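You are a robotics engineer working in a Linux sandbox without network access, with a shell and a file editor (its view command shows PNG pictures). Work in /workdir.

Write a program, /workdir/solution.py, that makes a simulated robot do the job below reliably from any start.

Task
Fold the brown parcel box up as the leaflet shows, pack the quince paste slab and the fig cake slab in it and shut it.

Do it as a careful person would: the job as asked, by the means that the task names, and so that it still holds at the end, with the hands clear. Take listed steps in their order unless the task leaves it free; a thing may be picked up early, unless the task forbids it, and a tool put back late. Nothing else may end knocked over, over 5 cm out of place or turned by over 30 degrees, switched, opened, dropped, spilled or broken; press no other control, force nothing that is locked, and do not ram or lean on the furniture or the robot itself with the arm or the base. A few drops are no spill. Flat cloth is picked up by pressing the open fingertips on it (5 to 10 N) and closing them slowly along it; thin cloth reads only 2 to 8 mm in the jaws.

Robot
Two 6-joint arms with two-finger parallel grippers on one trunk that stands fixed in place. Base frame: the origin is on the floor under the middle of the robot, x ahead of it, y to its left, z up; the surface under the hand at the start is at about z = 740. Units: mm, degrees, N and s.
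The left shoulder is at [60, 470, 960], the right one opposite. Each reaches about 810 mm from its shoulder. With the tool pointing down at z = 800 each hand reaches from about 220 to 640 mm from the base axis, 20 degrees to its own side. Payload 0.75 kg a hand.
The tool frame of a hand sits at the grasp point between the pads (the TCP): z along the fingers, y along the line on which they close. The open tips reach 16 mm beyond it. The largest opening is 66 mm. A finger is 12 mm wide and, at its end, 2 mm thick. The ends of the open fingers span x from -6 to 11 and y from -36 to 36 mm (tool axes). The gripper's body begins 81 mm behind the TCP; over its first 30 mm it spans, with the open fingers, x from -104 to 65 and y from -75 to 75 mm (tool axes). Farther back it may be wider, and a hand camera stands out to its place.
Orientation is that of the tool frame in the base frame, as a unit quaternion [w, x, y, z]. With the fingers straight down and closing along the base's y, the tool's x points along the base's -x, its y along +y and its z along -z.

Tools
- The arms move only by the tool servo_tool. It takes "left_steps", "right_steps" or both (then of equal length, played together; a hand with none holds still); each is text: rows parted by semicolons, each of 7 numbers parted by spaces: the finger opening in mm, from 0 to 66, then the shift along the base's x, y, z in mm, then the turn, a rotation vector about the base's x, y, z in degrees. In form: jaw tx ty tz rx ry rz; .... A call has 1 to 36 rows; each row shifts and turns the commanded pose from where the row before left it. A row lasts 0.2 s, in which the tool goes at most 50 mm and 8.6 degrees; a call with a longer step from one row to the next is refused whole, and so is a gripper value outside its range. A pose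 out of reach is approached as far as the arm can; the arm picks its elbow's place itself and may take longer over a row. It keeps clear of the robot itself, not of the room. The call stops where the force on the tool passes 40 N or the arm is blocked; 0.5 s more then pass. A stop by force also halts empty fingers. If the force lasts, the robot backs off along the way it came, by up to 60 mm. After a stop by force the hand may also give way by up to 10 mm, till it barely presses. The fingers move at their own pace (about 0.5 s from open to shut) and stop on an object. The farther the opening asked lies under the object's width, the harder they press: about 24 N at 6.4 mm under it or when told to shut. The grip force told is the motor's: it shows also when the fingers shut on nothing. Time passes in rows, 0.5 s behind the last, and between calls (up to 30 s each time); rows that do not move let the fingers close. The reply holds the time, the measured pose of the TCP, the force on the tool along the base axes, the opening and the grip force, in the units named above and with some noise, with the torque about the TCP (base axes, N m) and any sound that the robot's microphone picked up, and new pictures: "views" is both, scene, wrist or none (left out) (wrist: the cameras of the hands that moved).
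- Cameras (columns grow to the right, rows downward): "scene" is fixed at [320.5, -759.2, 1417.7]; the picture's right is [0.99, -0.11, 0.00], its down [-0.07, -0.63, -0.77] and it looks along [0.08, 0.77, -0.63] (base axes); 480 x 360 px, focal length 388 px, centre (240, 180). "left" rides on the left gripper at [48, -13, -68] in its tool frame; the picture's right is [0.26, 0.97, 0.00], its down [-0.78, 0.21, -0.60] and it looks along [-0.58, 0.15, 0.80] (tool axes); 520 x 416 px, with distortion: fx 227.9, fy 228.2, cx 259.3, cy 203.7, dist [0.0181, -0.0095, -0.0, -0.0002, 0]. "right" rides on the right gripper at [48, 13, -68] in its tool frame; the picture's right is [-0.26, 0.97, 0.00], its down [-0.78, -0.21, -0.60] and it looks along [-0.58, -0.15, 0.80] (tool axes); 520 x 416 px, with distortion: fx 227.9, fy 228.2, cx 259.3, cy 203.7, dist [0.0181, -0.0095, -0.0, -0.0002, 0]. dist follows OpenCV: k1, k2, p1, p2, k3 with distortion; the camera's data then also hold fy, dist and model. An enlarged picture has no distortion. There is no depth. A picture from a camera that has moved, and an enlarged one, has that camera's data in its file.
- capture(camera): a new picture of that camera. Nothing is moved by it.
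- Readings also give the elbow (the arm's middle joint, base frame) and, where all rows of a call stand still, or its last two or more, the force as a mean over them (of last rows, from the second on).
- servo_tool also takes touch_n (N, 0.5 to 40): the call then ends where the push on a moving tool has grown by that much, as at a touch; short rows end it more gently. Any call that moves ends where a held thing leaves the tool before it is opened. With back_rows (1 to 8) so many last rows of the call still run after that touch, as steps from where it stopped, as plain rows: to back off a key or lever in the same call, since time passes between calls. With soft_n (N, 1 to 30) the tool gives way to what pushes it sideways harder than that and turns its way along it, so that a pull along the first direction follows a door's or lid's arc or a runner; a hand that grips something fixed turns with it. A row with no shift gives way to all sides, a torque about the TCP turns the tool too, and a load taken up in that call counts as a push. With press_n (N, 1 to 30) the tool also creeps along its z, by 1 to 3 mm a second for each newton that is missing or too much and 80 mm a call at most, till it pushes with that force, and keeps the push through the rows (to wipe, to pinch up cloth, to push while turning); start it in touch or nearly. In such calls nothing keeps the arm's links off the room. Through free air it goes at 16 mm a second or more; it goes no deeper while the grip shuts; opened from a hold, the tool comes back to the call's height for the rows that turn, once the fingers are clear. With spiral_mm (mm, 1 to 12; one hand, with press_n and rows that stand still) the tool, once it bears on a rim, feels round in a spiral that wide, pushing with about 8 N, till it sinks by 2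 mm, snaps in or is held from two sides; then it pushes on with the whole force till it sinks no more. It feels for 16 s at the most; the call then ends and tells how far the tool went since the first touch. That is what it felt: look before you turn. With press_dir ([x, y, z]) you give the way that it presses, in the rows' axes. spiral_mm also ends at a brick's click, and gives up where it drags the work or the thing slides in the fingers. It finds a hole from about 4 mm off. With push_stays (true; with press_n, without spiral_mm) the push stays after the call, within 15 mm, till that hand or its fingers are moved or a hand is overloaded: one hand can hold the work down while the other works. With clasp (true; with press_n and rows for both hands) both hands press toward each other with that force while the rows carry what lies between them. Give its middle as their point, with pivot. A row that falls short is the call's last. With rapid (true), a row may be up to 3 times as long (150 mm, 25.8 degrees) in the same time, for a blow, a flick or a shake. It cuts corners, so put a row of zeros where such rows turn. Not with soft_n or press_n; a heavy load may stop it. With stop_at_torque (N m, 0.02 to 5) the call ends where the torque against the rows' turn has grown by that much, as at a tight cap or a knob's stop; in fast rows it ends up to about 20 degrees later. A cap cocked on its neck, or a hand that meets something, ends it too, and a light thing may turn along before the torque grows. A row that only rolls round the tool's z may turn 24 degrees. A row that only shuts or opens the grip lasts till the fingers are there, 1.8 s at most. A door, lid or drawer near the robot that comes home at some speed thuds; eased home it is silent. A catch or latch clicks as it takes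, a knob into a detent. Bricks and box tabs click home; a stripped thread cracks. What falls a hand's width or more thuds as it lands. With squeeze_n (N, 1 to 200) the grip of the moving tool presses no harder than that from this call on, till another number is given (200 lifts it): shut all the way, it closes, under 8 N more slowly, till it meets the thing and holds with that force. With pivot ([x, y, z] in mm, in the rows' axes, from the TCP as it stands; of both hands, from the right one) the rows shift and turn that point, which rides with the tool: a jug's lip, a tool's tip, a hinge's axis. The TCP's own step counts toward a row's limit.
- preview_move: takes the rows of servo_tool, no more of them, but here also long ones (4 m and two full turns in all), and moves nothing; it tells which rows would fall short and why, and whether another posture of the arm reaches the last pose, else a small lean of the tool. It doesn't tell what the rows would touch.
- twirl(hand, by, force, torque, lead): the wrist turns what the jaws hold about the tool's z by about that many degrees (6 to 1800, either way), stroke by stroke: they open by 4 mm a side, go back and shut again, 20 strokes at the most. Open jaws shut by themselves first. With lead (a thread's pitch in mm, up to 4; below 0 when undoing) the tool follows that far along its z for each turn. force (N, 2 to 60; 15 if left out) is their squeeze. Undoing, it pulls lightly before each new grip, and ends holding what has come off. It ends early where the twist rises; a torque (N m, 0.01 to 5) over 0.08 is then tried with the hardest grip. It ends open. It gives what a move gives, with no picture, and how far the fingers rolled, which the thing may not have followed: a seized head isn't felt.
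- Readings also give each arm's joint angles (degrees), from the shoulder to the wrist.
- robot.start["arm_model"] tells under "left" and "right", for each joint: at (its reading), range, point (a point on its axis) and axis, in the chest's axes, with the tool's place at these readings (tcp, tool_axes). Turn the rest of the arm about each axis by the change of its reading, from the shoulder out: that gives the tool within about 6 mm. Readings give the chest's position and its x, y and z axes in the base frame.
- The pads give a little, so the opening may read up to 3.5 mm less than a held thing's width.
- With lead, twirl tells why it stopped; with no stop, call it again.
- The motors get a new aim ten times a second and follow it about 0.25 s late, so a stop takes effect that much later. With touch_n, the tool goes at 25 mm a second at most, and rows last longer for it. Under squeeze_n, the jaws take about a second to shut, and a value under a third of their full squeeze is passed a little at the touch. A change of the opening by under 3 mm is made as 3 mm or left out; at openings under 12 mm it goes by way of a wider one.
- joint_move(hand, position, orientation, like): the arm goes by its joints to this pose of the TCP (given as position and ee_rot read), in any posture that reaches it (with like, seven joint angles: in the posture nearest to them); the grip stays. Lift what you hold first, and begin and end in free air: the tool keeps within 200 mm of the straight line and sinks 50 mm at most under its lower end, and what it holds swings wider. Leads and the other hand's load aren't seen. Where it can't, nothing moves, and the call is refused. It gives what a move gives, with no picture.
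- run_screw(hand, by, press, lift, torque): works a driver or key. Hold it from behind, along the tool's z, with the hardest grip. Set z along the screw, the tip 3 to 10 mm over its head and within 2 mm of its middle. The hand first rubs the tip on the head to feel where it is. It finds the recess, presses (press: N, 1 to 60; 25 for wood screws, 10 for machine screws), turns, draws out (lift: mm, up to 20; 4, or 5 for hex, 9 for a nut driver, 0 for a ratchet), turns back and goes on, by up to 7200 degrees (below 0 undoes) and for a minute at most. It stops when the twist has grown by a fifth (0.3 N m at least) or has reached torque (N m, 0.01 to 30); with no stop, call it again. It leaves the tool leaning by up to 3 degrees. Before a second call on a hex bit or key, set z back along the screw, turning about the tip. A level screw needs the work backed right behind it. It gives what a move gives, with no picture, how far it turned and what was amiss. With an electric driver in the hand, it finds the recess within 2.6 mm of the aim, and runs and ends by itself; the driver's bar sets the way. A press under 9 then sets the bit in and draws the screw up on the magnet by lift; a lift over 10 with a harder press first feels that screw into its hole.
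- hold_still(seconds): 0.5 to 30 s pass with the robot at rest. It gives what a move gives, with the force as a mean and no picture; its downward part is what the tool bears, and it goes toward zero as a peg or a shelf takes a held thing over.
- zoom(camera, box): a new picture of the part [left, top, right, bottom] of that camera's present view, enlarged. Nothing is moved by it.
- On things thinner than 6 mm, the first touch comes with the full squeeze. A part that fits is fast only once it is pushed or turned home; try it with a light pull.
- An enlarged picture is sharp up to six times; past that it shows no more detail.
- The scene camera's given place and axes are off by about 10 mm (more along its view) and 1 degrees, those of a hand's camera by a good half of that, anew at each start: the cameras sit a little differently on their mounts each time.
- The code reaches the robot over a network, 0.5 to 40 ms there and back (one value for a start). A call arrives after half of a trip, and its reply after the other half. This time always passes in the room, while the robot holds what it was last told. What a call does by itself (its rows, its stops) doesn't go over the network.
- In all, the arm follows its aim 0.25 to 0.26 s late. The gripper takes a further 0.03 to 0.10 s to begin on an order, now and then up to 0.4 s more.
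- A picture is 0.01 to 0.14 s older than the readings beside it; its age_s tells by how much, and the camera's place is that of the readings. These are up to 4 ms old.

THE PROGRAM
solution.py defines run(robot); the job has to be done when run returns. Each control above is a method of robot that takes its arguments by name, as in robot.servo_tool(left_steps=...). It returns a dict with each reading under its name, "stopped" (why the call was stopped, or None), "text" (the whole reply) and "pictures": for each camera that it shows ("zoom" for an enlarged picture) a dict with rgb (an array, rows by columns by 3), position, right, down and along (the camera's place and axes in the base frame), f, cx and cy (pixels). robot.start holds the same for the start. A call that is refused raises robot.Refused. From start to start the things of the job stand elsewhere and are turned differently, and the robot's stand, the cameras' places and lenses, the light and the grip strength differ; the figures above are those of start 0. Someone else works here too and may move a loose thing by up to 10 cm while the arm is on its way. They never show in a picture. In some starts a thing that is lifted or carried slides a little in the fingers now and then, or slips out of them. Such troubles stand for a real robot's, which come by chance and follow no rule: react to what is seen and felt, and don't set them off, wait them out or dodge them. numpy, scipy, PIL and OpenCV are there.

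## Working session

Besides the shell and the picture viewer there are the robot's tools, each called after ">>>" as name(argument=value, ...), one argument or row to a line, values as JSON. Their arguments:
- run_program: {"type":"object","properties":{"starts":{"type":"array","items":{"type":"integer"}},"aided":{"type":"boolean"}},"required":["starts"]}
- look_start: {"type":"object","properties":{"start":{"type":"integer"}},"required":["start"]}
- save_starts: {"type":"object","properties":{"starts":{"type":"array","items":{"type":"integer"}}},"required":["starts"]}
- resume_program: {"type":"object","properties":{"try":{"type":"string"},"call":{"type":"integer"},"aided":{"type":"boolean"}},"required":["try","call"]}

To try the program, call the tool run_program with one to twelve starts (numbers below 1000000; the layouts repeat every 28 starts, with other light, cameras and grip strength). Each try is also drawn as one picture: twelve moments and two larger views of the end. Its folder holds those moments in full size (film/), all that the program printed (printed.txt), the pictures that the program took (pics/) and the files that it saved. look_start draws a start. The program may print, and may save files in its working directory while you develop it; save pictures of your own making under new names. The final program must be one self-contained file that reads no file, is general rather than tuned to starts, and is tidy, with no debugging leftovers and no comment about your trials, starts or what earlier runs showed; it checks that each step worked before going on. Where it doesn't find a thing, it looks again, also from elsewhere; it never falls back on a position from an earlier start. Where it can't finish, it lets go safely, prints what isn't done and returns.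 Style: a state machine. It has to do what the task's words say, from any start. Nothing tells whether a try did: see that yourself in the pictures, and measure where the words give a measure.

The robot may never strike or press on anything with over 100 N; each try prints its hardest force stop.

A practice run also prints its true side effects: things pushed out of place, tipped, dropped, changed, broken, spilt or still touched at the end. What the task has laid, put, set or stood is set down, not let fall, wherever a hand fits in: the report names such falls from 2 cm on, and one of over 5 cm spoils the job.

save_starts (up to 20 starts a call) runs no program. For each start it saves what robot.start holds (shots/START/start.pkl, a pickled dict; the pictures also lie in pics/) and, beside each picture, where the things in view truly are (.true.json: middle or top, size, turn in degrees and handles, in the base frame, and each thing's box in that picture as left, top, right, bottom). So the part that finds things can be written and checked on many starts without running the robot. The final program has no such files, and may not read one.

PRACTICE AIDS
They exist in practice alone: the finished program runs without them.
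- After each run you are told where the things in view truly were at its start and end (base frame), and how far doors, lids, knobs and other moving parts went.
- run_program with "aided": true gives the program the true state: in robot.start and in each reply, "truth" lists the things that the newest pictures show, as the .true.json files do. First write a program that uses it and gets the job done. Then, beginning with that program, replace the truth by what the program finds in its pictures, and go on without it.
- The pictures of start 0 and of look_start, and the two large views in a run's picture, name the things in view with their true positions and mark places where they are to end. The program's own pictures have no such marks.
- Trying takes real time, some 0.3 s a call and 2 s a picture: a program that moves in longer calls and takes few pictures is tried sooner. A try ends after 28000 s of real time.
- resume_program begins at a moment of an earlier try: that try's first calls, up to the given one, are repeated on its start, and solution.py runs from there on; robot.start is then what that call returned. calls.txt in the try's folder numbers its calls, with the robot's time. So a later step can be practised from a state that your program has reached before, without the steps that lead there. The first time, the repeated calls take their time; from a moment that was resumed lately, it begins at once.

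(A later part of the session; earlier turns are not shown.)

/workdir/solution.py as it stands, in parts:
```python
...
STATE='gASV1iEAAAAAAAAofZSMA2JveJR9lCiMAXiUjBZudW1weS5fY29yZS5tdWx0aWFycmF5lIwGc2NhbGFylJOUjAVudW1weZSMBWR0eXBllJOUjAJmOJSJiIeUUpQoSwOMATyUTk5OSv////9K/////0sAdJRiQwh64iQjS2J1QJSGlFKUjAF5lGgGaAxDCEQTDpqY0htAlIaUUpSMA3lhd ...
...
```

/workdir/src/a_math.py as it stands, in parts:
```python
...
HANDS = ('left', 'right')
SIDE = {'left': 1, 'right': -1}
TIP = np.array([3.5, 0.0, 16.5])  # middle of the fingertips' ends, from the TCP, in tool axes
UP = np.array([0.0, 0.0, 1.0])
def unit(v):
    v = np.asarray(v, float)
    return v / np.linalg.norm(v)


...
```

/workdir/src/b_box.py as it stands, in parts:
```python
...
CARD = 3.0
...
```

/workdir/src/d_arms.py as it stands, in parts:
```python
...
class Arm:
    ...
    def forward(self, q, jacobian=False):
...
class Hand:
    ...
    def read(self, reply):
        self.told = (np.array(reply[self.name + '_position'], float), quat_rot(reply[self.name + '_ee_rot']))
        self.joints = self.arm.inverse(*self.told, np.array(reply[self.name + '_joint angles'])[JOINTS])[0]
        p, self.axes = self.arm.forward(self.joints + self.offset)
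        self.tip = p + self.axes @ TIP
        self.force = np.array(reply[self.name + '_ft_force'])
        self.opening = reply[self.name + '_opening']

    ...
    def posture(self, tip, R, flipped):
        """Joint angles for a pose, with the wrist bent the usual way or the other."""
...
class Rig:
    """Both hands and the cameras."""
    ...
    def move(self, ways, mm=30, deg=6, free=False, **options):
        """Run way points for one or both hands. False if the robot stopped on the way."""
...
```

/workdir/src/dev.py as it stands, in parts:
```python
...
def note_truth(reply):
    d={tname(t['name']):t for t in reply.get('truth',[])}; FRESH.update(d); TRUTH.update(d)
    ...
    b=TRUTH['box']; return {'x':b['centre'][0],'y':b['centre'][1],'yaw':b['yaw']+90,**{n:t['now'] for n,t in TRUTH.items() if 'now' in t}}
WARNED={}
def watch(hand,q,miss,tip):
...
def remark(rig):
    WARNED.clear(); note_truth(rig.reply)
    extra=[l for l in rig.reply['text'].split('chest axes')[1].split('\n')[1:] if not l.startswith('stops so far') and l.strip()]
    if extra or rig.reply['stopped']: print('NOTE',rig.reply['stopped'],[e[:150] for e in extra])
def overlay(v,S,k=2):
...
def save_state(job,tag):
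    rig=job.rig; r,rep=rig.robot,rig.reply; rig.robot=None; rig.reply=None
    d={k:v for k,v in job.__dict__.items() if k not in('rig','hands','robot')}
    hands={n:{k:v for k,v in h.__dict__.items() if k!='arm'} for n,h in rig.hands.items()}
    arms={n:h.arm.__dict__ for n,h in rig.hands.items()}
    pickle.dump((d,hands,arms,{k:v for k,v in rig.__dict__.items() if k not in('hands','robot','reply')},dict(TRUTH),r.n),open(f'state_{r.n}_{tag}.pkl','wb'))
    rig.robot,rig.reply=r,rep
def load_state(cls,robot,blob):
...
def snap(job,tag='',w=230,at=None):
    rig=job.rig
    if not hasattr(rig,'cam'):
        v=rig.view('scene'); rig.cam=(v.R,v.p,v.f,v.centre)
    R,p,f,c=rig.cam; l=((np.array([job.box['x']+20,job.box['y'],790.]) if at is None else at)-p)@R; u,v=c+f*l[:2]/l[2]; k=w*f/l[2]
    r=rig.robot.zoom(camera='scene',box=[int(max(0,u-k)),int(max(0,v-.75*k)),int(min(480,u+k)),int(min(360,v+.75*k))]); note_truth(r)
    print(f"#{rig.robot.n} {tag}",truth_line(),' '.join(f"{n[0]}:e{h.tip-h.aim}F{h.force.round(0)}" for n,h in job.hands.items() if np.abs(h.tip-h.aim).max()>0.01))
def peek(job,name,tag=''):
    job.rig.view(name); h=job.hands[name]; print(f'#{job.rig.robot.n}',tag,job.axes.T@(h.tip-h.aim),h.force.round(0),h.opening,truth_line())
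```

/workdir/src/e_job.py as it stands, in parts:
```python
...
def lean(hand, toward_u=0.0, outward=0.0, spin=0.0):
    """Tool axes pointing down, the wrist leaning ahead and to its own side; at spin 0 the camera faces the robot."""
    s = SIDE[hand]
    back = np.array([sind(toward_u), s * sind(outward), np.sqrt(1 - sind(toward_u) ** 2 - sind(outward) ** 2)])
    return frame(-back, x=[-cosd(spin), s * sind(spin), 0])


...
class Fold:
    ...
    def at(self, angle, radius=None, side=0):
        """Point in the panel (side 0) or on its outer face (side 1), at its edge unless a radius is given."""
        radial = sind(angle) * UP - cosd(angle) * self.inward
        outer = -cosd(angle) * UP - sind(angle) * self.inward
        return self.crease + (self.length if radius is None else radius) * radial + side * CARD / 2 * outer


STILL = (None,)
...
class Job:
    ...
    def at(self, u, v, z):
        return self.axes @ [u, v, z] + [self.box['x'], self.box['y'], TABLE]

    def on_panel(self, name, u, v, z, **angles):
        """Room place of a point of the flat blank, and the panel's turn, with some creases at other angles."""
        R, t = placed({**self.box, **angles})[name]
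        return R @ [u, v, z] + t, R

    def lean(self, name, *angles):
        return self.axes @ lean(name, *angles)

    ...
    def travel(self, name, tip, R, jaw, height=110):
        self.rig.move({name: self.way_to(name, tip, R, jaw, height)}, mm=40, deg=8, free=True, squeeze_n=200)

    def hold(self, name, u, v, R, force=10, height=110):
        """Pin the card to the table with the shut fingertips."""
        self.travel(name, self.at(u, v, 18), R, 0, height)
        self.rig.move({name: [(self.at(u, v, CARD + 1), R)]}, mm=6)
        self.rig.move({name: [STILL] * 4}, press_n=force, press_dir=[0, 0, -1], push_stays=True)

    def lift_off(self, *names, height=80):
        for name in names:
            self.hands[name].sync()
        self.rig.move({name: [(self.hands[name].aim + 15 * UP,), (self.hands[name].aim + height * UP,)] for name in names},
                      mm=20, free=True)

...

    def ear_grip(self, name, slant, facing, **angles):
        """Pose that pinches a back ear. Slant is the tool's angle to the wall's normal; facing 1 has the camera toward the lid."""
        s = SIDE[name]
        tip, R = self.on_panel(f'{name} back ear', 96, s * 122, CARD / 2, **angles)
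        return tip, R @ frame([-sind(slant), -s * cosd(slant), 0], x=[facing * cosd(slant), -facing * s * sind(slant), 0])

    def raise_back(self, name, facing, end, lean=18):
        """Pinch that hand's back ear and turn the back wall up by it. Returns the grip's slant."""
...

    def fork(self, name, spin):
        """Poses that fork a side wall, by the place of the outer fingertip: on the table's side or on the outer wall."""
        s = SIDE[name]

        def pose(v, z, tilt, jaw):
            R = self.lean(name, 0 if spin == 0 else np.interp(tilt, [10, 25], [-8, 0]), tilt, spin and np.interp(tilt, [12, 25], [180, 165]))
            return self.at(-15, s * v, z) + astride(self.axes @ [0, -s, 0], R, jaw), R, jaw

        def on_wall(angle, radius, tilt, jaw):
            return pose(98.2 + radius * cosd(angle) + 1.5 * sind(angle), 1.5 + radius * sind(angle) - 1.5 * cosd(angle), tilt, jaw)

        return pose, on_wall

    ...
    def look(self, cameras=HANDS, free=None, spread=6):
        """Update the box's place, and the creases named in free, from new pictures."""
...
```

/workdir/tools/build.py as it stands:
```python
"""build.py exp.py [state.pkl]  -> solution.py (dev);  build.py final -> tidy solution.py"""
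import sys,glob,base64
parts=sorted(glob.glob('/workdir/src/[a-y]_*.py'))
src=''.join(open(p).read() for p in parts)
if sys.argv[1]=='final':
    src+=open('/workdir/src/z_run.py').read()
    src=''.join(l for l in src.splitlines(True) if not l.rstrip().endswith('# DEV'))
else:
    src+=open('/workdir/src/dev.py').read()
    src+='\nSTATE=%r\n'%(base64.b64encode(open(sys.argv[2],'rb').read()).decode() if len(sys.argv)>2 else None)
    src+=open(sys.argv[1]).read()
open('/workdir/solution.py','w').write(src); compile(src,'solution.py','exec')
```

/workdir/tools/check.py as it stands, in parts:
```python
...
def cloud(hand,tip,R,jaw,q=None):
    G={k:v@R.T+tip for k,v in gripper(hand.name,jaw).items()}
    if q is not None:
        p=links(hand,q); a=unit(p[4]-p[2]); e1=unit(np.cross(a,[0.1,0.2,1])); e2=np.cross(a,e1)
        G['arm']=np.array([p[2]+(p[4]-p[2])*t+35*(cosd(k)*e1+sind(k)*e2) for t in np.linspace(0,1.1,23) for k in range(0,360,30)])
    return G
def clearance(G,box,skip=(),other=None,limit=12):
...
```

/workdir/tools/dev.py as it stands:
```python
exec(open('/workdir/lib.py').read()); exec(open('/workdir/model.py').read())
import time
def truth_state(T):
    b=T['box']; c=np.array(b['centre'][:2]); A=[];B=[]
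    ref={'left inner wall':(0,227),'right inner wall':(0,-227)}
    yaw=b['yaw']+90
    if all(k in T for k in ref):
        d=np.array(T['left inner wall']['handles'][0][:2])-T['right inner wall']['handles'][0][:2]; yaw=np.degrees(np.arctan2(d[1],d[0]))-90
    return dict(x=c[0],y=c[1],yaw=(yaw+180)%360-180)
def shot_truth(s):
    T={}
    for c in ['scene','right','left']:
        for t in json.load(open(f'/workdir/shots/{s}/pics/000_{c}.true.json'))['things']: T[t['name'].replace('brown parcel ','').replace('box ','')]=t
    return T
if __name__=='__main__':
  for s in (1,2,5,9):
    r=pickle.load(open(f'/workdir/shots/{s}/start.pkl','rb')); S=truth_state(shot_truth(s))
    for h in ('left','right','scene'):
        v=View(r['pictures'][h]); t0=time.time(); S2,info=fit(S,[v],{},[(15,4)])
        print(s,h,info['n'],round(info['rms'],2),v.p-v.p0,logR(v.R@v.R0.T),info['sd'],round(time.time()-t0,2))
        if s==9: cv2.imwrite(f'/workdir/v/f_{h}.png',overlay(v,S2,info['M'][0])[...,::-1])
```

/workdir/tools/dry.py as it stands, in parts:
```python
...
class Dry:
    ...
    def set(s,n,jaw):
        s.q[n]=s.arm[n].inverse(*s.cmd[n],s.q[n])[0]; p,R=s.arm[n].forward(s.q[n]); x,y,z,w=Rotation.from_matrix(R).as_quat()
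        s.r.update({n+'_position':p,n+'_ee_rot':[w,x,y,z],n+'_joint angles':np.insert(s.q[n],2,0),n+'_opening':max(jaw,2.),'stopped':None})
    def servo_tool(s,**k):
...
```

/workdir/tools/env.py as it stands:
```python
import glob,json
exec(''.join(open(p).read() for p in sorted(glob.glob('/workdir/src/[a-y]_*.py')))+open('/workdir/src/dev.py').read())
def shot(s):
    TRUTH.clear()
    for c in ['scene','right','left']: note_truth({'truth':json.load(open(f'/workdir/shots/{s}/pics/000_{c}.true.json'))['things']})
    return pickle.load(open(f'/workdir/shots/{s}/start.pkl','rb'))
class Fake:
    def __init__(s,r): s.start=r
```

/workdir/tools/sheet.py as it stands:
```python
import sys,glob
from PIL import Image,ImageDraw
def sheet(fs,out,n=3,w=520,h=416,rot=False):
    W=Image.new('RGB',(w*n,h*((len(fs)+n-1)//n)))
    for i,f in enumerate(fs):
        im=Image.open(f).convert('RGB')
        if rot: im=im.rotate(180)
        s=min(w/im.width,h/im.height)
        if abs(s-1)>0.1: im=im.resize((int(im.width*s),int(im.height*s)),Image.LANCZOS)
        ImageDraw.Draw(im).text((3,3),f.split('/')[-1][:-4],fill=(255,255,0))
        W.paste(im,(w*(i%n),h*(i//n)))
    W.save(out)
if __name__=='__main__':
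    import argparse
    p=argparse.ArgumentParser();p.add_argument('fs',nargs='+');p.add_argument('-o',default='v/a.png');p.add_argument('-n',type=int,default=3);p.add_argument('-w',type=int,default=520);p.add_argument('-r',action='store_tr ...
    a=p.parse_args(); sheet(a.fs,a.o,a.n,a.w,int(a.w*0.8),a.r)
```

>>> resume_program(
  try="032_start0",
  call=83,
  aided=true,
)

```text
start 0: the program ran to its end; ended at 184 s after 29 calls; force stops 1, the hardest at 40 N; side effects: sweet box is still touched; picture: runs/037_start0/film.png
truly, at the start (base frame, mm): brown parcel box middle [331.0, 38.0, 741.0], turned -89.0 degrees; quince paste slab middle [463.0, 295.0, 750.0], turned -106.0 degrees; brown parcel box inside top [335.0, 38.0, 743.0], turned -89.0 degrees; fig cake slab middle [377.0, -335.0, 750.0], turned -114.0 degrees; brown parcel box left back ear middle [416.0, 160.0, 741.0], turned to 0.0 degrees (shut 90.0, open 0.0); brown parcel box right wall top middle [334.0, -129.0, 741.0], turned to 0.0 degrees (shut 90.0, open 0.0); brown parcel box right inner wall middle [335.0, -164.0, 741.0], turned to 0.0 degrees (shut 90.0, open 0.0); brown parcel box left wall top middle [327.0, 205.0, 741.0], turned to 0.0 degrees (shut 90.0, open 0.0); brown parcel box left inner wall middle [326.0, 240.0, 741.0], turned to 0.0 degrees (shut 90.0, open 0.0); brown parcel box right outer wall middle [334.0, -93.0, 741.0], turned to -0.0 degrees (shut 90.0, open 0.0); brown parcel box left outer wall middle [328.0, 169.0, 741.0], turned to -0.0 degrees (shut 90.0, open 0.0); brown parcel box right front ear middle [246.0, -84.0, 741.0], turned to -0.0 degrees (shut 90.0, open 0.0); brown parcel box left lid wing middle [505.0, 153.0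, 741.0], turned to 0.0 degrees (shut 90.0, open 0.0); brown parcel box right back ear middle [421.0, -80.0, 741.0], turned to 0.0 degrees (shut 90.0, open 0.0); brown parcel box left front ear middle [241.0, 156.0, 741.0], turned to -0.0 degrees (shut 90.0, open 0.0); brown parcel box back wall middle [420.0, 40.0, 741.0], turned to -0.0 degrees (shut 90.0, open 0.0)
truly, at the end (base frame, mm): brown parcel box middle [343.0, -9.0, 741.0], turned -93.0 degrees; quince paste slab middle [463.0, 295.0, 750.0], turned -106.0 degrees; brown parcel box inside top [347.0, -10.0, 743.0], turned -93.0 degrees; fig cake slab middle [377.0, -335.0, 750.0], turned -114.0 degrees; brown parcel box back wall middle [431.0, -14.0, 751.0], turned to 17.7 degrees (shut 90.0, open 0.0); brown parcel box right back ear middle [416.0, -111.0, 775.0], turned to 84.2 degrees (shut 90.0, open 0.0); brown parcel box left back ear middle [427.0, 83.0, 775.0], turned to 85.5 degrees (shut 90.0, open 0.0); brown parcel box front wall middle [255.0, -4.0, 742.0], turned to 0.0 degrees (shut 90.0, open 0.0); brown parcel box left outer wall middle [351.0, 121.0, 742.0], turned to 0.0 degrees (shut 90.0, open 0.0); brown parcel box right outer wall middle [336.0, -140.0, 742.0], turned to 0.1 degrees (shut 90.0, open 0.0); brown parcel box left front ear middle [263.0, 116.0, 742.0], turned to 0.0 degrees (shut 90.0, open 0.0); brown parcel box right lid wing middle [508.0, -130.0, 778.0], turned to 0.0 degrees (shut 90.0, open 0.0); brown parcel box left wall top middle [353.0, 157.0, 742.0], turned to 9.5 degrees (shut 90.0, open 0.0); brown parcel box left inner wall middle [353.0, 160.0, 775.0], turned to 81.1 degrees (shut 90.0, open 0.0); brown parcel box lid middle [514.0, -19.0, 778.0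], turned to -0.3 degrees (shut 90.0, open 0.0); brown parcel box right wall top middle [334.0, -176.0, 742.0], turned to -0.2 degrees (shut 90.0, open 0.0)
truly, parts that move: brown parcel box left back ear turns from 90 (shut) to 0 (open) degrees: 0 at the start, 0 to 85.9 on the way, 85.5 at the end; brown parcel box right wall top turns from 90 (shut) to 0 (open) degrees: 0 at the start, -0.2 to 0 on the way, -0.2 at the end; brown parcel box right inner wall turns from 90 (shut) to 0 (open) degrees: 0 at the start, -0.1 to 0 on the way, -0.1 at the end; brown parcel box left wall top turns from 90 (shut) to 0 (open) degrees: 0 at the start, 0 to 9.5 on the way, 9.5 at the end; brown parcel box left inner wall turns from 90 (shut) to 0 (open) degrees: 0 at the start, 0 to 81.1 on the way, 81.1 at the end; brown parcel box right outer wall turns from 90 (shut) to 0 (open) degrees: -0 at the start, -0 to 0.1 on the way, 0.1 at the end; brown parcel box left outer wall turns from 90 (shut) to 0 (open) degrees: -0 at the start, -0 to 0.1 on the way, 0 at the end; brown parcel box right front ear turns from 90 (shut) to 0 (open) degrees: -0 at the start, -0 to -0 on the way, 0 at the end
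   look 192 x=346.3~1.3 y=0.2~1.0 yaw=0.4~0.3 T[344,0,741 y1 t0] lbe=85 li=81 lt=10 rbe=84
#92 pinched [-0.6  0.4  7.6] [ 5.  2. -0.] 2.5 T[348,-4,741 y1 t0] lbe=85 li=81 lt=10 rbe=94
#94 15 [ 4.7 -3.3  2.6] [14.  8. -7.] 2.2 T[348,-5,741 y1 t0] back=7 lbe=85 li=81 lt=10 lid=-8 rbe=90
      left [ 0.1 -0.3 -0. ] [-8.9 13.  29.4]
#96 30 [ 6.1 -4.9  2. ] [13.  8. -9.] 2.2 T[348,-5,741 y1 t0] back=18 lbe=85 li=81 lt=10 rbe=89
      left [-0.2 -1.1  0.3] [-9.  11.  31.2]
#98 45 [ 6.1 -5.7  2.5] [ 13.   8. -10.] 2.4 T[347,-6,741 y0 t0] back=30 lbe=85 li=81 lt=10 rbe=90
      left [-0.8 -2.3 -0.1] [-10.8  11.7  32. ]
#100 60 [ 8.1 -6.7  4.9] [13.  6. -9.] 2.5 T[346,-8,741 y-1 t0] back=39 lbe=85 li=81 lt=10 rbe=91
      left [-1.7 -3.8 -0.1] [-11.5  10.   31.1]
#102 75 [10.6 -7.9  9.7] [12.  5. -8.] 2.9 T[344,-9,741 y-3 t0] back=44 lbe=85 lt=10 rbe=92
      left [-3.3 -5.5  0.2] [-11.9   9.9  33. ]
NOTE stopped in row 5 (left hand): the force on the tool passed its limit at 40 N (the readings are from after the stop); the commanded pose is now the measured one ['stopped in row 5 (left hand): the force on the tool passed its limit at 40 N (the readings are from after the stop); the commanded pose is now the mea']
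#104 90 [0. 0. 0.] [-1. -3.  2.] 2.7 T[343,-9,741 y-3 t0] back=48 lbe=86 lt=10 rbe=91
      left [-3.6 -5.7  0.3] [-2.4  5.1  8.6]
#106 75 [7.8 1.8 8.6] [-1. -6.  9.] 3.9 T[343,-9,741 y-3 t0] back=47 lbe=86 lt=10 rbe=104
      left [-3.6 -5.8  0.6] [-0.1  1.7  2.8]
#108 60 [3.7 2.4 4. ] [-3. -6.  5.] 4.2 T[343,-9,741 y-3 t0] back=38 lbe=86 li=81 lt=10 rbe=106
      left [-3.6 -5.8  0.7] [-1.8  1.6  3. ]
#110 45 [1.4 0.5 1.3] [-5. -7.  4.] 4.1 T[343,-9,741 y-3 t0] back=26 lbe=86 li=81 lt=10 rbe=105
      left [-3.7 -5.8  0.6] [-1.5  1.   2.9]
#112 free [0. 0. 0.] [ 1.  0. -4.] 35.8 T[343,-9,741 y-3 t0] back=18 lbe=86 li=81 lt=10 rbe=84
```

```bash
cd /workdir && ls runs/036_start0/pics/*right.png | head -8; ls runs/037_start0/pics/*right.png; python3 tools/sheet.py $(ls runs/036_start0/pics/*right.png | sed -n '2,3p') $(ls runs/037_start0/pics/*right.png | sed -n '2p;3p;5p;8p') -n 3 -w 480
```

```text
runs/036_start0/pics/111_right.png
runs/036_start0/pics/116_right.png
runs/036_start0/pics/118_right.png
runs/036_start0/pics/123_right.png
runs/036_start0/pics/133_right.png
runs/036_start0/pics/139_right.png
runs/036_start0/pics/141_right.png
runs/037_start0/pics/115_right.png
runs/037_start0/pics/120_right.png
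runs/037_start0/pics/122_right.png
runs/037_start0/pics/124_right.png
runs/037_start0/pics/126_right.png
runs/037_start0/pics/128_right.png
runs/037_start0/pics/130_right.png
runs/037_start0/pics/133_right.png
runs/037_start0/pics/135_right.png
runs/037_start0/pics/137_right.png
runs/037_start0/pics/139_right.png
runs/037_start0/pics/141_right.png
```

View /workdir/v/a.png

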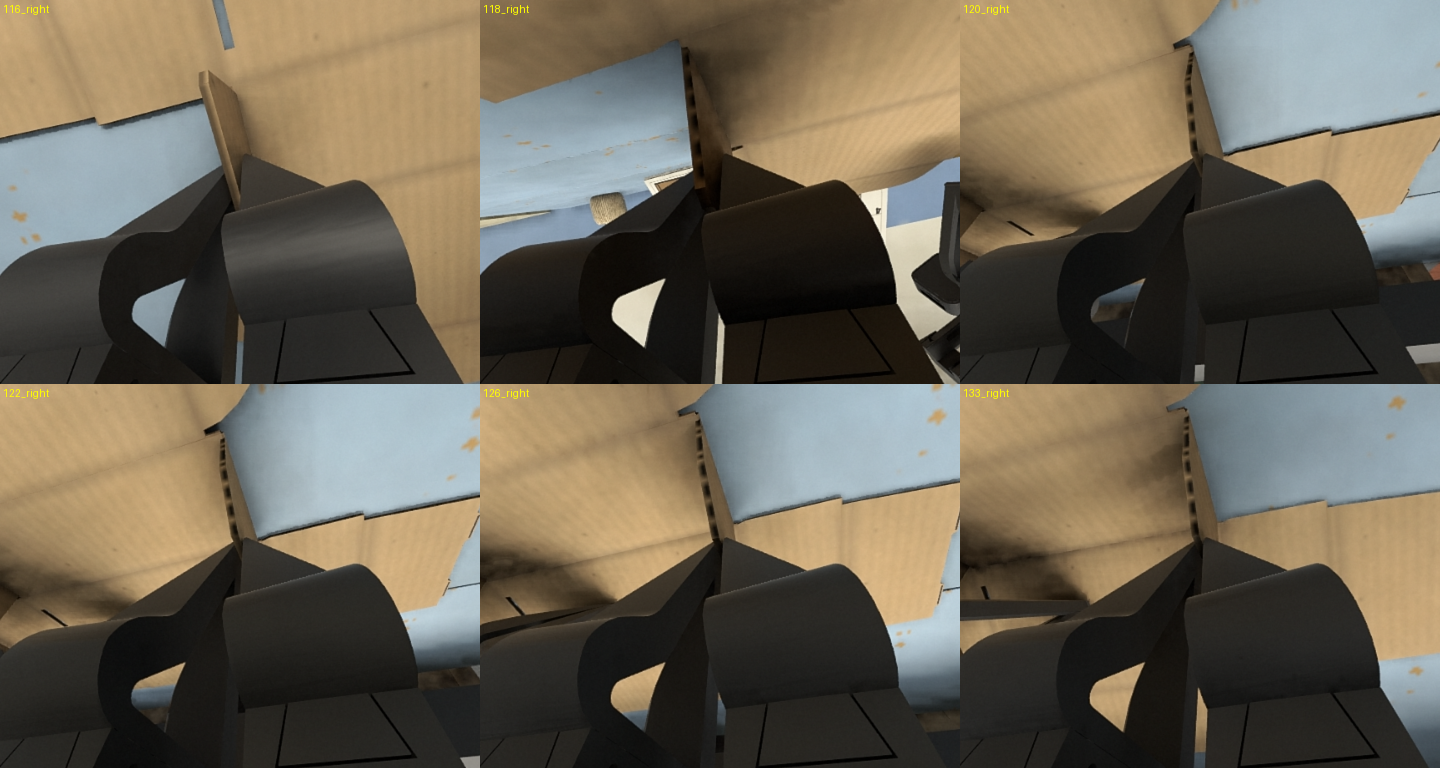

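```bash
cd /workdir && python3 - <<'E'
p='src/e_job.py'; s=open(p).read()
s=s.replace("""        self.rig.move({name: [STILL] * 4}, press_n=force, press_dir=[0, 0, -1], push_stays=True)
""","""        self.bear_down(name, force)

    def bear_down(self, name, force):
        \"\"\"Press straight down and keep pressing. The soft arm has to be sent partly toward its shoulder for that.\"\"\"
        hand = self.hands[name]
        home = unit((hand.arm.points[0] - hand.tip) * [1, 1, 0])
        self.rig.move({name: [STILL] * 4}, press_n=force, press_dir=unit(0.55 * home - UP).tolist(), push_stays=True)
""")
open(p,'w').write(s)
p='src/dev.py'; s=open(p).read()
s=s.replace("    WARNED.clear(); note_truth(rig.reply)\n","    WARNED.clear(); note_truth(rig.reply)\n    LOG.append({n:(h.joints,h.q+h.lag,h.force,np.array(rig.reply[n+'_torque']),h.lag) for n,h in rig.hands.items()})\n").replace("WARNED={}","WARNED={}; LOG=[]")
open(p,'w').write(s)
E
cat > exp.py <<'E'
def run(robot):
    job=load_state(Job,robot,STATE); rig=job.rig
    job.box.update({'left inner':81,'left top':10,'right inner':0})
    job.travel('right',job.at(60,-150,170),job.lean('right',0,0,40),40,170)
    job.hold('left',15,25,job.lean('left',0,30,0),force=15,height=130); job.look(['right']); L=job.hands['left']; l0=L.tip; print('      left',L.tip-L.aim,L.force)
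    slant=job.raise_back('right',-1,76); print('      left',L.tip-l0,L.force)
    rig.move({'right':[job.ear_grip('right',slant,-1,back=a) for a in np.linspace(76,36,8)]+[STILL]}); peek(job,'right','back')
    h=job.hands['right']; rig.move({'right':[(None,None,36),STILL,(h.aim-50*h.R[:,2],),STILL]},free=True)
    job.box['back']=30
    job.travel('right',job.at(30,-150,170),job.lean('right',0,0,90),40,170)
    job.look(['right'],{'back':15}); job.lift_off('left',height=120); snap(job,'released'); save_state(job,'released')
    # stiffness probe: press the bare table with the left fingertips and shift the command about
    R=job.lean('left',0,0,0); p=job.at(-20,-20,0)
    job.travel('left',p+15*UP,R,0,120)
    for d in ((0,0,0),(0,0,-4),(0,0,-8),(4,0,-8),(-4,0,-8),(0,4,-8),(0,-4,-8),(-4,4,-8),(0,0,30)):
        rig.move({'left':[(p+np.array(d)+3*UP,),STILL,STILL]},mm=4); print(d,L.tip-p,L.force)
    pickle.dump(LOG,open('log.pkl','wb'))
E
python3 tools/build.py exp.py runs/032_start0/state_83_prefolded.pkl; sed -i "s/'stopped':None})/'stopped':None,n+'_torque':[0,0,0]})/" tools/dry.py; python3 tools/dry.py | grep -v '^ \.'
```

```text
(no output)
```

>>> resume_program(
  try="032_start0",
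  call=83,
  aided=true,
)

```text
start 0: the program ran to its end; ended at 197 s after 29 calls; force stops 1, the hardest at 40 N; side effects: none; picture: runs/038_start0/film.png
truly, at the start (base frame, mm): brown parcel box middle [331.0, 38.0, 741.0], turned -89.0 degrees; quince paste slab middle [463.0, 295.0, 750.0], turned -106.0 degrees; brown parcel box inside top [335.0, 38.0, 743.0], turned -89.0 degrees; fig cake slab middle [377.0, -335.0, 750.0], turned -114.0 degrees; brown parcel box left back ear middle [416.0, 160.0, 741.0], turned to 0.0 degrees (shut 90.0, open 0.0); brown parcel box right wall top middle [334.0, -129.0, 741.0], turned to 0.0 degrees (shut 90.0, open 0.0); brown parcel box right inner wall middle [335.0, -164.0, 741.0], turned to 0.0 degrees (shut 90.0, open 0.0); brown parcel box left wall top middle [327.0, 205.0, 741.0], turned to 0.0 degrees (shut 90.0, open 0.0); brown parcel box left inner wall middle [326.0, 240.0, 741.0], turned to 0.0 degrees (shut 90.0, open 0.0); brown parcel box right outer wall middle [334.0, -93.0, 741.0], turned to -0.0 degrees (shut 90.0, open 0.0); brown parcel box left outer wall middle [328.0, 169.0, 741.0], turned to -0.0 degrees (shut 90.0, open 0.0); brown parcel box right front ear middle [246.0, -84.0, 741.0], turned to -0.0 degrees (shut 90.0, open 0.0); brown parcel box left lid wing middle [505.0, 153.0, 741.0], turned to 0.0 degrees (shut 90.0, open 0.0); brown parcel box right back ear middle [421.0, -80.0, 741.0], turned to 0.0 degrees (shut 90.0, open 0.0); brown parcel box left front ear middle [241.0, 156.0, 741.0], turned to -0.0 degrees (shut 90.0, open 0.0); brown parcel box back wall middle [420.0, 40.0, 741.0], turned to -0.0 degrees (shut 90.0, open 0.0)
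truly, at the end (base frame, mm): brown parcel box middle [334.0, 10.0, 742.0], turned -93.0 degrees; quince paste slab middle [463.0, 295.0, 750.0], turned -106.0 degrees; brown parcel box inside top [338.0, 10.0, 743.0], turned -93.0 degrees; fig cake slab middle [377.0, -335.0, 750.0], turned -114.0 degrees; brown parcel box front wall middle [245.0, 15.0, 742.0], turned to 0.0 degrees (shut 90.0, open 0.0); brown parcel box back wall middle [421.0, 5.0, 753.0], turned to 20.9 degrees (shut 90.0, open 0.0); brown parcel box right back ear middle [406.0, -91.0, 776.0], turned to 84.1 degrees (shut 90.0, open 0.0); brown parcel box right outer wall middle [327.0, -121.0, 742.0], turned to 0.2 degrees (shut 90.0, open 0.0); brown parcel box right front ear middle [240.0, -105.0, 742.0], turned to 0.1 degrees (shut 90.0, open 0.0); brown parcel box left back ear middle [416.0, 103.0, 776.0], turned to 84.8 degrees (shut 90.0, open 0.0); brown parcel box right wall top middle [325.0, -157.0, 742.0], turned to -0.3 degrees (shut 90.0, open 0.0); brown parcel box left outer wall middle [341.0, 141.0, 742.0], turned to 0.5 degrees (shut 90.0, open 0.0); brown parcel box left front ear middle [253.0, 134.0, 742.0], turned to 0.9 degrees (shut 90.0, open 0.0); brown parcel box lid middle [503.0, 1.0, 783.0], turned to -1.4 degrees (shut 90.0, open 0.0); brown parcel box right inner wall middle [324.0, -192.0, 742.0], turned to -0.1 degrees (shut 90.0, open 0.0); brown parcel box right lid wing middle [497.0, -110.0, 783.0], turned to 0.0 degrees (shut 90.0, open 0.0)
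truly, parts that move: brown parcel box left back ear turns from 90 (shut) to 0 (open) degrees: 0 at the start, 0 to 85.3 on the way, 84.8 at the end; brown parcel box right wall top turns from 90 (shut) to 0 (open) degrees: 0 at the start, -0.3 to 0 on the way, -0.3 at the end; brown parcel box right inner wall turns from 90 (shut) to 0 (open) degrees: 0 at the start, -0.1 to 0 on the way, -0.1 at the end; brown parcel box left wall top turns from 90 (shut) to 0 (open) degrees: 0 at the start, 0 to 9.5 on the way, 9.5 at the end; brown parcel box left inner wall turns from 90 (shut) to 0 (open) degrees: 0 at the start, 0 to 81.1 on the way, 81.1 at the end; brown parcel box right outer wall turns from 90 (shut) to 0 (open) degrees: -0 at the start, -0 to 0.4 on the way, 0.2 at the end; brown parcel box left outer wall turns from 90 (shut) to 0 (open) degrees: -0 at the start, -0 to 1 on the way, 0.5 at the end; brown parcel box right front ear turns from 90 (shut) to 0 (open) degrees: -0 at the start, -0 to 0.1 on the way, 0.1 at the end
   look 131 x=341.7~1.4 y=6.2~1.3 yaw=0.4~0.3 T[340,7,741 y1 t0] lbe=85 li=81 lt=10 rbe=84
      left [ 5.  -0.9 -0.5] [-0.4  1.9 17.7]
#92 pinched [-4.9 -0.4 -4.1] [-1. -4.  3.] 2.0 T[340,6,741 y1 t0] lbe=85 li=81 lt=10 rbe=85
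#94 raised [ 2.6 -6.9 -0.5] [ 5. -0. -1.] 2.7 T[334,4,742 y-4 t0] back=58 lbe=85 li=81 lt=10 lid=-5 rbe=82
      left [-3.9 -3.4  0.5] [-2.7 -2.9 18.2]
#96 back [-1.8 -6.8 -5.6] [-4. -8. -5.] 2.5 T[335,4,743 y-3 t1] back=22 lbe=85 li=81 lt=10 lid=-2 rbe=84
NOTE stopped in row 1 (left hand): the force on the tool passed its limit at 40 N (the readings are from after the stop); the commanded pose is now the measured one ['stopped in row 1 (left hand): the force on the tool passed its limit at 40 N (the readings are from after the stop); the commanded pose is now the mea']
   look 180 x=338.1~1.5 y=5.9~0.9 yaw=-3.0~0.3 back=19.9~0.5 T[336,7,742 y-3 t0] back=21 lbe=85 li=81 lt=10 lid=-2 rbe=84
#102 released T[336,7,742 y-3 t0] back=21 lbe=85 li=81 lt=10 lid=-2 rbe=84 
(0, 0, 0) [-1.4  0.7  8.5] [-1.3  1.6  2.3]
(0, 0, -4) [-1.7  0.4  4. ] [0.1 1.2 2.4]
(0, 0, -8) [-1.4 -0.5  3.8] [-2.1  2.7  8.5]
(4, 0, -8) [ 2.4 -1.3  3.7] [-6.5  7.7  4.1]
(-4, 0, -8) [-0.  -0.8  3.7] [ 6.2 -7.7  0.6]
(0, 4, -8) [-0.2  1.8  4. ] [  4.8 -10.7  -0.3]
(0, -4, -8) [ 1.4 -5.   3.9] [-5.1 10.6  3.1]
(-4, 4, -8) [-2.3  1.9  3.7] [ 5.6 -8.6 -0.3]
(0, 0, 30) [ 0.5 -0.5 33. ] [-0.6  0.5 -3.4]
```

```bash
cd /workdir && cat > /tmp/s.py <<'E'
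exec(open('/workdir/tools/env.py').read())
L=pickle.load(open('runs/038_start0/log.pkl','rb')); rig=Rig(Fake(shot(0)))
np.set_printoptions(precision=2)
for i,d in enumerate(L): print(i,d['left'][2],d['right'][2], d['left'][0].round(0))
arm=rig.hands['left'].arm; E=[];T=[]
for d in L[-10:]:
    q,qc,F,M,lag=d['left']; J=arm.forward(q,True)[2]
    tau=np.degrees(J[:3].T@F)/1000+J[3:].T@M
    E.append(qc-q);T.append(tau); print((qc-q),tau)
E=np.array(E);T=np.array(T)
for j in range(6): print(j,np.polyfit(E[:,j],T[:,j],1))
E
python3 /tmp/s.py; tail -30 runs/038_start0/calls.txt | tr '\n' ';'
```

```text
0 [-1.   1.1 -4. ] [ 6.8  5.6 -0.6] [40. 38. 81. 32. 48. 24.]
1 [ 1.7 -0.8  1.9] [ 7.1  5.8 -0.6] [47. 37. 97. 46. 30. 13.]
2 [-4.   4.7  2.5] [6.5 6.5 0.2] [46. 40. 97. 48. 29. 10.]
3 [-0.4  1.9 17.7] [ 6.3  6.2 -2.1] [46. 40. 97. 54. 27.  4.]
4 [-1.2  0.8 16.9] [0.8 1.7 2.1] [46. 40. 98. 55. 27.  4.]
5 [-1.5  1.8 18.4] [1.7 0.6 2.1] [46. 40. 98. 55. 27.  3.]
6 [-0.6  1.8 18.2] [-1.3 -4.3  3.1] [46. 40. 98. 55. 27.  3.]
7 [-2.7 -2.9 18.2] [ 5.  -0.5 -0.9] [46. 40. 98. 56. 27.  1.]
8 [-1.7 -1.3 20.4] [-4.  -8.3 -4.7] [46. 40. 98. 57. 26.  2.]
9 [0.2 0.4 0.5] [-1.1 -2.5 -0.5] [46. 40. 98. 57. 26.  2.]
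10 [-0.1 -0.3  0. ] [-5.1 -5.7 -1.6] [46. 40. 98. 57. 26.  2.]
11 [-1.2  0.5 -4.3] [-4.4 -5.2 -1. ] [46. 27. 95. 37. 38. 25.]
12 [-4.5  8.9 -1. ] [-5.2 -4.7 -0.5] [59. 41. 62.  4. 75. 57.]
13 [-1.3  1.6  2.3] [-4.9 -5.2  0.2] [60. 50. 67.  5. 60. 58.]
14 [0.1 1.2 2.4] [-5.4 -5.9 -0.9] [60. 51. 68.  5. 59. 58.]
15 [-2.1  2.7  8.5] [-4.4 -5.7 -1.3] [60. 51. 67.  5. 59. 58.]
16 [-6.5  7.7  4.1] [-5.4 -6.1 -0.6] [60. 51. 66.  5. 60. 57.]
17 [ 6.2 -7.7  0.6] [-4.  -4.8 -0.9] [60. 51. 67.  4. 59. 58.]
18 [  4.8 -10.7  -0.3] [-4.2 -5.7 -0.3] [60. 51. 68.  5. 59. 58.]
19 [-5.1 10.6  3.1] [-5.  -4.7 -0.7] [60. 52. 65.  4. 60. 58.]
20 [ 5.6 -8.6 -0.3] [-4.3 -5.8 -1.2] [60. 50. 69.  4. 58. 58.]
21 [-0.6  0.5 -3.4] [-3.9 -6.1 -0.3] [60. 48. 66.  4. 64. 58.]
[ 1.5  12.25  0.15 -1.98 -8.15  2.  ] [-0.23  1.19  2.81 -0.13  1.84  0.01]
[ 0.12  1.76 -0.25  0.15 -0.46  0.17] [ 0.25 -0.67  0.25  0.04  0.58 -0.03]
[ 0.07  1.82 -0.54  0.17 -0.13  0.11] [-0.34 -0.93 -0.14 -0.12  0.34 -0.01]
[ 0.03  2.16 -0.54  0.23 -0.43 -0.12] [ 0.37 -3.69 -0.91  0.16  0.87 -0.05]
[-0.39  1.92 -0.64  0.02 -0.42  0.07] [ 1.09 -0.41  2.1   0.3   1.83 -0.01]
[ 0.44 -0.1   0.71  0.41 -0.77 -0.23] [-0.92 -2.12 -3.35 -0.19 -1.82 -0.03]
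[-0.38 -0.03  0.63  0.24 -0.89 -0.45] [ 0.49 -1.99 -3.76  0.28 -2.17  0.02]
[ 0.22  1.86 -0.49  0.28 -0.29 -0.09] [-0.34  0.48  2.95 -0.17  2.17  0.01]
[ 0.1  -0.15  0.83  0.32 -0.9  -0.38] [-0.43 -1.69 -3.27 -0.02 -1.87  0.  ]
[-0.3  -1.24  0.24  0.25 -0.4  -0.09] [0.13 1.86 1.07 0.07 0.05 0.02]
0 [-0.56  0.08]
1 [ 0.14 -1.08]
2 [-3.06 -0.2 ]
3 [0.05 0.02]
4 [-0.18 -0.05]
5 [ 0.   -0.01]
83 150.0 s servo_tool;84 152.5 s servo_tool;85 154.7 s servo_tool;86 156.0 s servo_tool;87 157.3 s servo_tool;88 157.4 s capture;89 160.0 s servo_tool;90 161.5 s servo_tool;91 163.5 s servo_tool;92 163.5 s capture;93 167.3 s servo_tool;94 167.3 s capture;95 169.7 s servo_tool;96 169.7 s capture;97 170.5 s servo_tool;98 174.6 s servo_tool;99 174.7 s capture;100 176.7 s servo_tool;101 176.7 s capture;102 176.7 s zoom;103 178.5 s servo_tool;104 185.4 s servo_tool;105 186.6 s servo_tool;106 187.7 s servo_tool;107 188.8 s servo_tool;108 190.2 s servo_tool;109 191.5 s servo_tool;110 192.9 s servo_tool;111 194.4 s servo_tool;112 197.3 s servo_tool;
```

View /workdir/runs/038_start0/film.png

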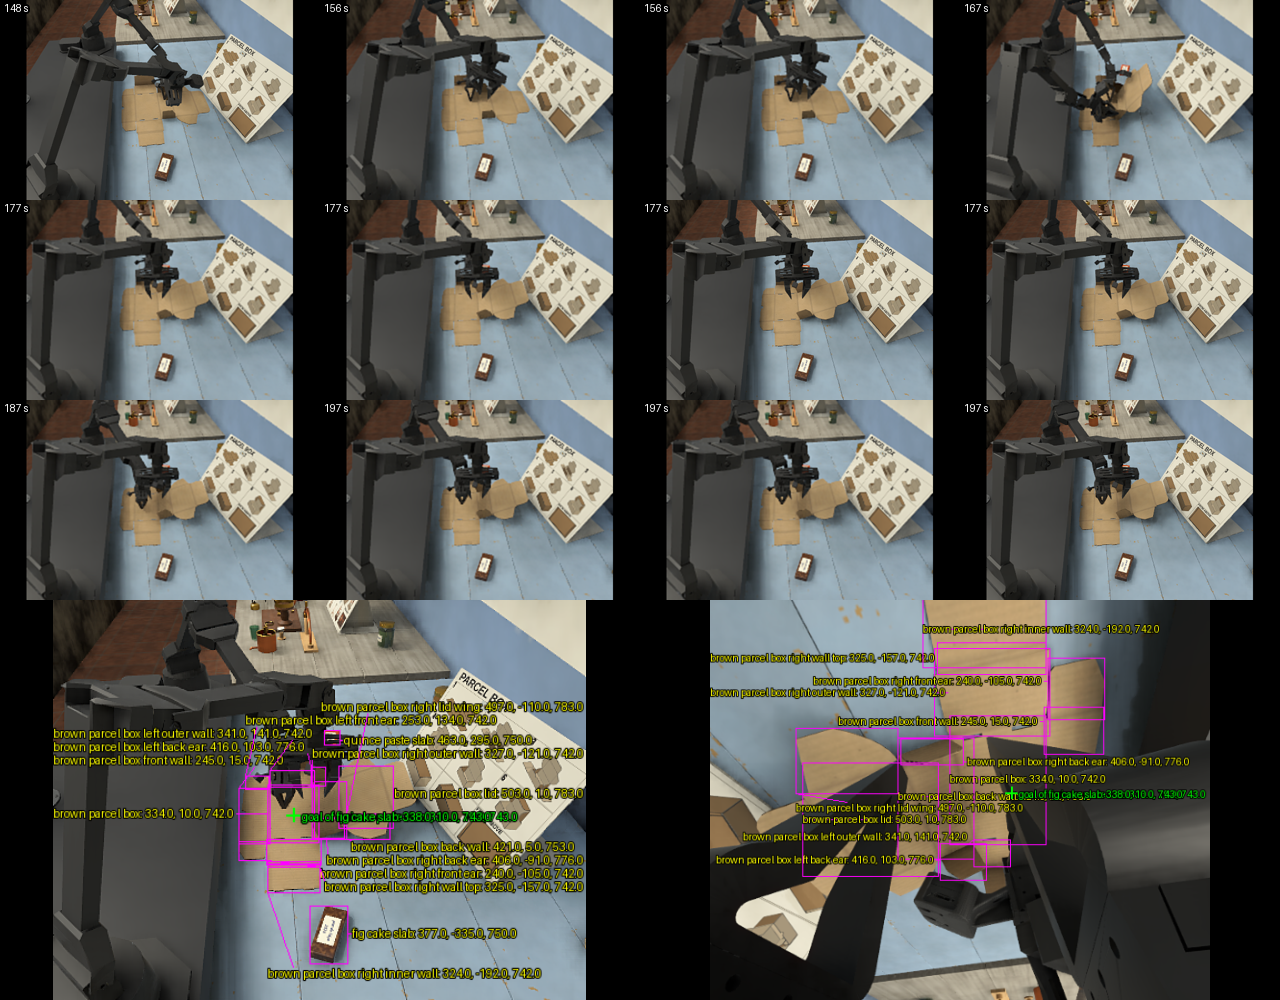

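```bash
cd /workdir
python3 - <<'E'
p='src/e_job.py'; s=open(p).read()
a=s.index('    def ear_grip('); b=s.index('    def fork(self')
s=s[:a]+'''    def ear_grip(self, name, angle, lean, spin):
        """Pose that pinches a back ear near its tip, with the back wall at that angle."""
        tip, _ = self.on_panel(f'{name} back ear', 71, SIDE[name] * 133, CARD / 2, back=angle)
        return tip, self.lean(name, lean, 0, spin)

    def raise_back(self, name, spin, last_lean, lean=18):
        """Pinch that hand's back ear and turn the back wall up by it."""
        rig, start = self.rig, self.box.get('back', 0)
        tip, R = self.ear_grip(name, start, lean, spin)
        self.travel(name, tip - 45 * R[:, 2], R, 36, 130)
        rig.move({name: [(tip, R), STILL]}, mm=15)
        rig.move({name: [(None, None, 0), STILL]}, squeeze_n=22)
        peek(self, name, 'pinched')  # DEV
        self.box[f'{name} back ear'] = 90
        way = []
        for a in np.linspace(start, 92, 16)[1:]:
            tip, R = self.ear_grip(name, a, max(last_lean, lean - 1.2 * (a - start)), spin)
            way.append((tip - np.interp(a, [start + 15, 92], [0, 10]) * UP, R))
        rig.move({name: way[:8]}); peek(self, name, 'half')  # DEV
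        rig.move({name: way[8:] + [STILL]})
        self.box['back'] = 92
        peek(self, name, 'raised')  # DEV

'''+s[b:]
open(p,'w').write(s)
E
cat > exp.py <<'E'
def run(robot):
    job=load_state(Job,robot,STATE); rig=job.rig
    job.box.update({'left inner':81,'left top':10,'right inner':0})
    job.travel('right',job.at(60,-150,170),job.lean('right',0,0,20),40,170)
    job.hold('left',10,30,job.lean('left',-10,30,150),force=15,height=130); job.look(['right']); L=job.hands['left']; l0=L.tip; print('      left',L.tip-L.aim,L.force)
    job.raise_back('right',0,-46); print('      left',L.tip-l0,L.force)
    rig.move({'right':[job.ear_grip('right',a,-46+92-a,0) for a in np.linspace(92,42,9)]+[STILL]}); peek(job,'right','back')
    h=job.hands['right']; rig.move({'right':[(None,None,36),STILL,(h.aim-60*h.R[:,2],),STILL]},free=True)
    job.box['back']=38; job.box['right back ear']=85
    job.travel('right',job.at(10,-150,150),job.lean('right',0,0,30),40,150)
    job.look(['right'],{'back':15}); job.lift_off('left',height=120); snap(job,'released'); save_state(job,'released')
E
python3 tools/build.py exp.py runs/032_start0/state_83_prefolded.pkl; python3 tools/dry.py | grep -v '^ \.'
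cat > /tmp/c.py <<'E'
exec(open('/workdir/tools/check.py').read())
job=Job(Fake(shot(0))); h=job.hands['right']; L=job.hands['left']
for X,front,spin,poses,hold in ((315,0,0,((0,18),(40,-30),(60,-46),(92,-46)),(10,30,-10,30,150)),(372,90,180,((38,18),(60,-8),(92,-30)),(-10,30,-5,25,165))):
  job.box={'x':X,'y':0,'yaw':0,'front':front,**{f'{s} back ear':88 for s in HANDS},'left front ear':86*front/90,**{f'{s} inner':90 for s in HANDS},'left outer':60*front/90}
  for a,l in poses:
    job.box['back']=a; tip,R=job.ear_grip('right',a,l,spin); q=h.posture(tip,R,False)
    p=job.at(*hold[:2],3); Q=job.lean('left',*hold[2:]); ql=L.posture(p,Q,False); G=cloud(L,p,Q,0,ql)
    print(X,a,q.round(0),clearance(cloud(h,tip,R,3,q),job.box,skip=['right back ear'],limit=20,other=G),'| L',ql.round(0),clearance(G,job.box,skip=['base'],limit=20))
E
python3 /tmp/c.py
```

```text
315 0 [43. 51. 63. 12. 80. 40.]  | L [  56.   36.  108.   56.    9. -149.] f-/table:2 f+/table:3 block/platform:10 rail/li:19
315 40 [ 63.  32. 103. -45.  39.  97.] rail/other:8 | L [  56.   36.  108.   56.    9. -149.] f-/table:2 f+/table:3 cam/lbe:6 block/platform:10 f-/lbe:18 rail/li:19
315 60 [ 70.  35. 109. -73.  45. 129.] rail/ri:18 rail/other:18 | L [  56.   36.  108.   56.    9. -149.] cam/lbe:1 f-/table:2 f+/table:3 f-/lbe:9 block/platform:10 rail/li:19
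315 92 [ 72.  38. 110. -75.  45. 134.] rail/ri:5 f+/base:8 f-/base:8 f-/ro:8 f+/ro:9 f+/table:11 f-/table:11 | L [  56.   36.  108.   56.    9. -149.] f-/lbe:-0 f-/table:2 cam/lw:2 f+/table:3 cam/lbe:6 cam/back:7 block/platform:10 rail/lid:10 cam/lid:12 rail/lbe:16 rail/li:19
372 38 [  42.   55.   55.   12.   85. -141.]  | L [  51.   40.   96.   29.   24. -138.] body/li:-30 rail/li:-29 cam/li:-28 rail/lo:-7 rail/lt:-2 rail/lfe:2 f-/table:2 f+/table:3 f-/front:3 rail/front:6 f-/lfe:9 f+/front:11 cam/lbe:14 f-/li:14 body/front:15 body/lfe:17 cam/lfe:17 f+/li:19
372 60 [  50.   39.   85.   -8.   51. -125.] rail/other:-0 | L [  51.   40.   96.   29.   24. -138.] body/li:-30 rail/li:-29 cam/li:-28 rail/lo:-7 rail/lt:-2 rail/lfe:2 f-/table:2 f+/table:3 f-/front:3 cam/lbe:3 rail/front:6 f-/lfe:9 f+/front:11 f-/li:14 body/front:15 body/lfe:17 cam/lfe:17 f+/li:19
372 92 [ 60.  38. 100. -47.  36. -83.] rail/other:-4 f+/base:9 f+/ro:9 f-/base:9 f-/ro:10 f+/rfe:11 f-/front:11 f+/table:12 f-/table:12 f-/rfe:13 f+/front:15 rail/ri:15 rail/front:16 rail/rfe:18 | L [  51.   40.   96.   29.   24. -138.] body/li:-30 rail/li:-29 cam/li:-28 rail/lo:-7 rail/lt:-2 rail/lfe:2 f-/table:2 f+/table:3 f-/front:3 rail/front:6 cam/lbe:8 f-/lfe:9 cam/lid:10 f-/lbe:10 f+/front:11 cam/lw:11 f-/li:14 body/front:15 cam/back:15 body/lfe:17 cam/lfe:17 f+/li:19
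```

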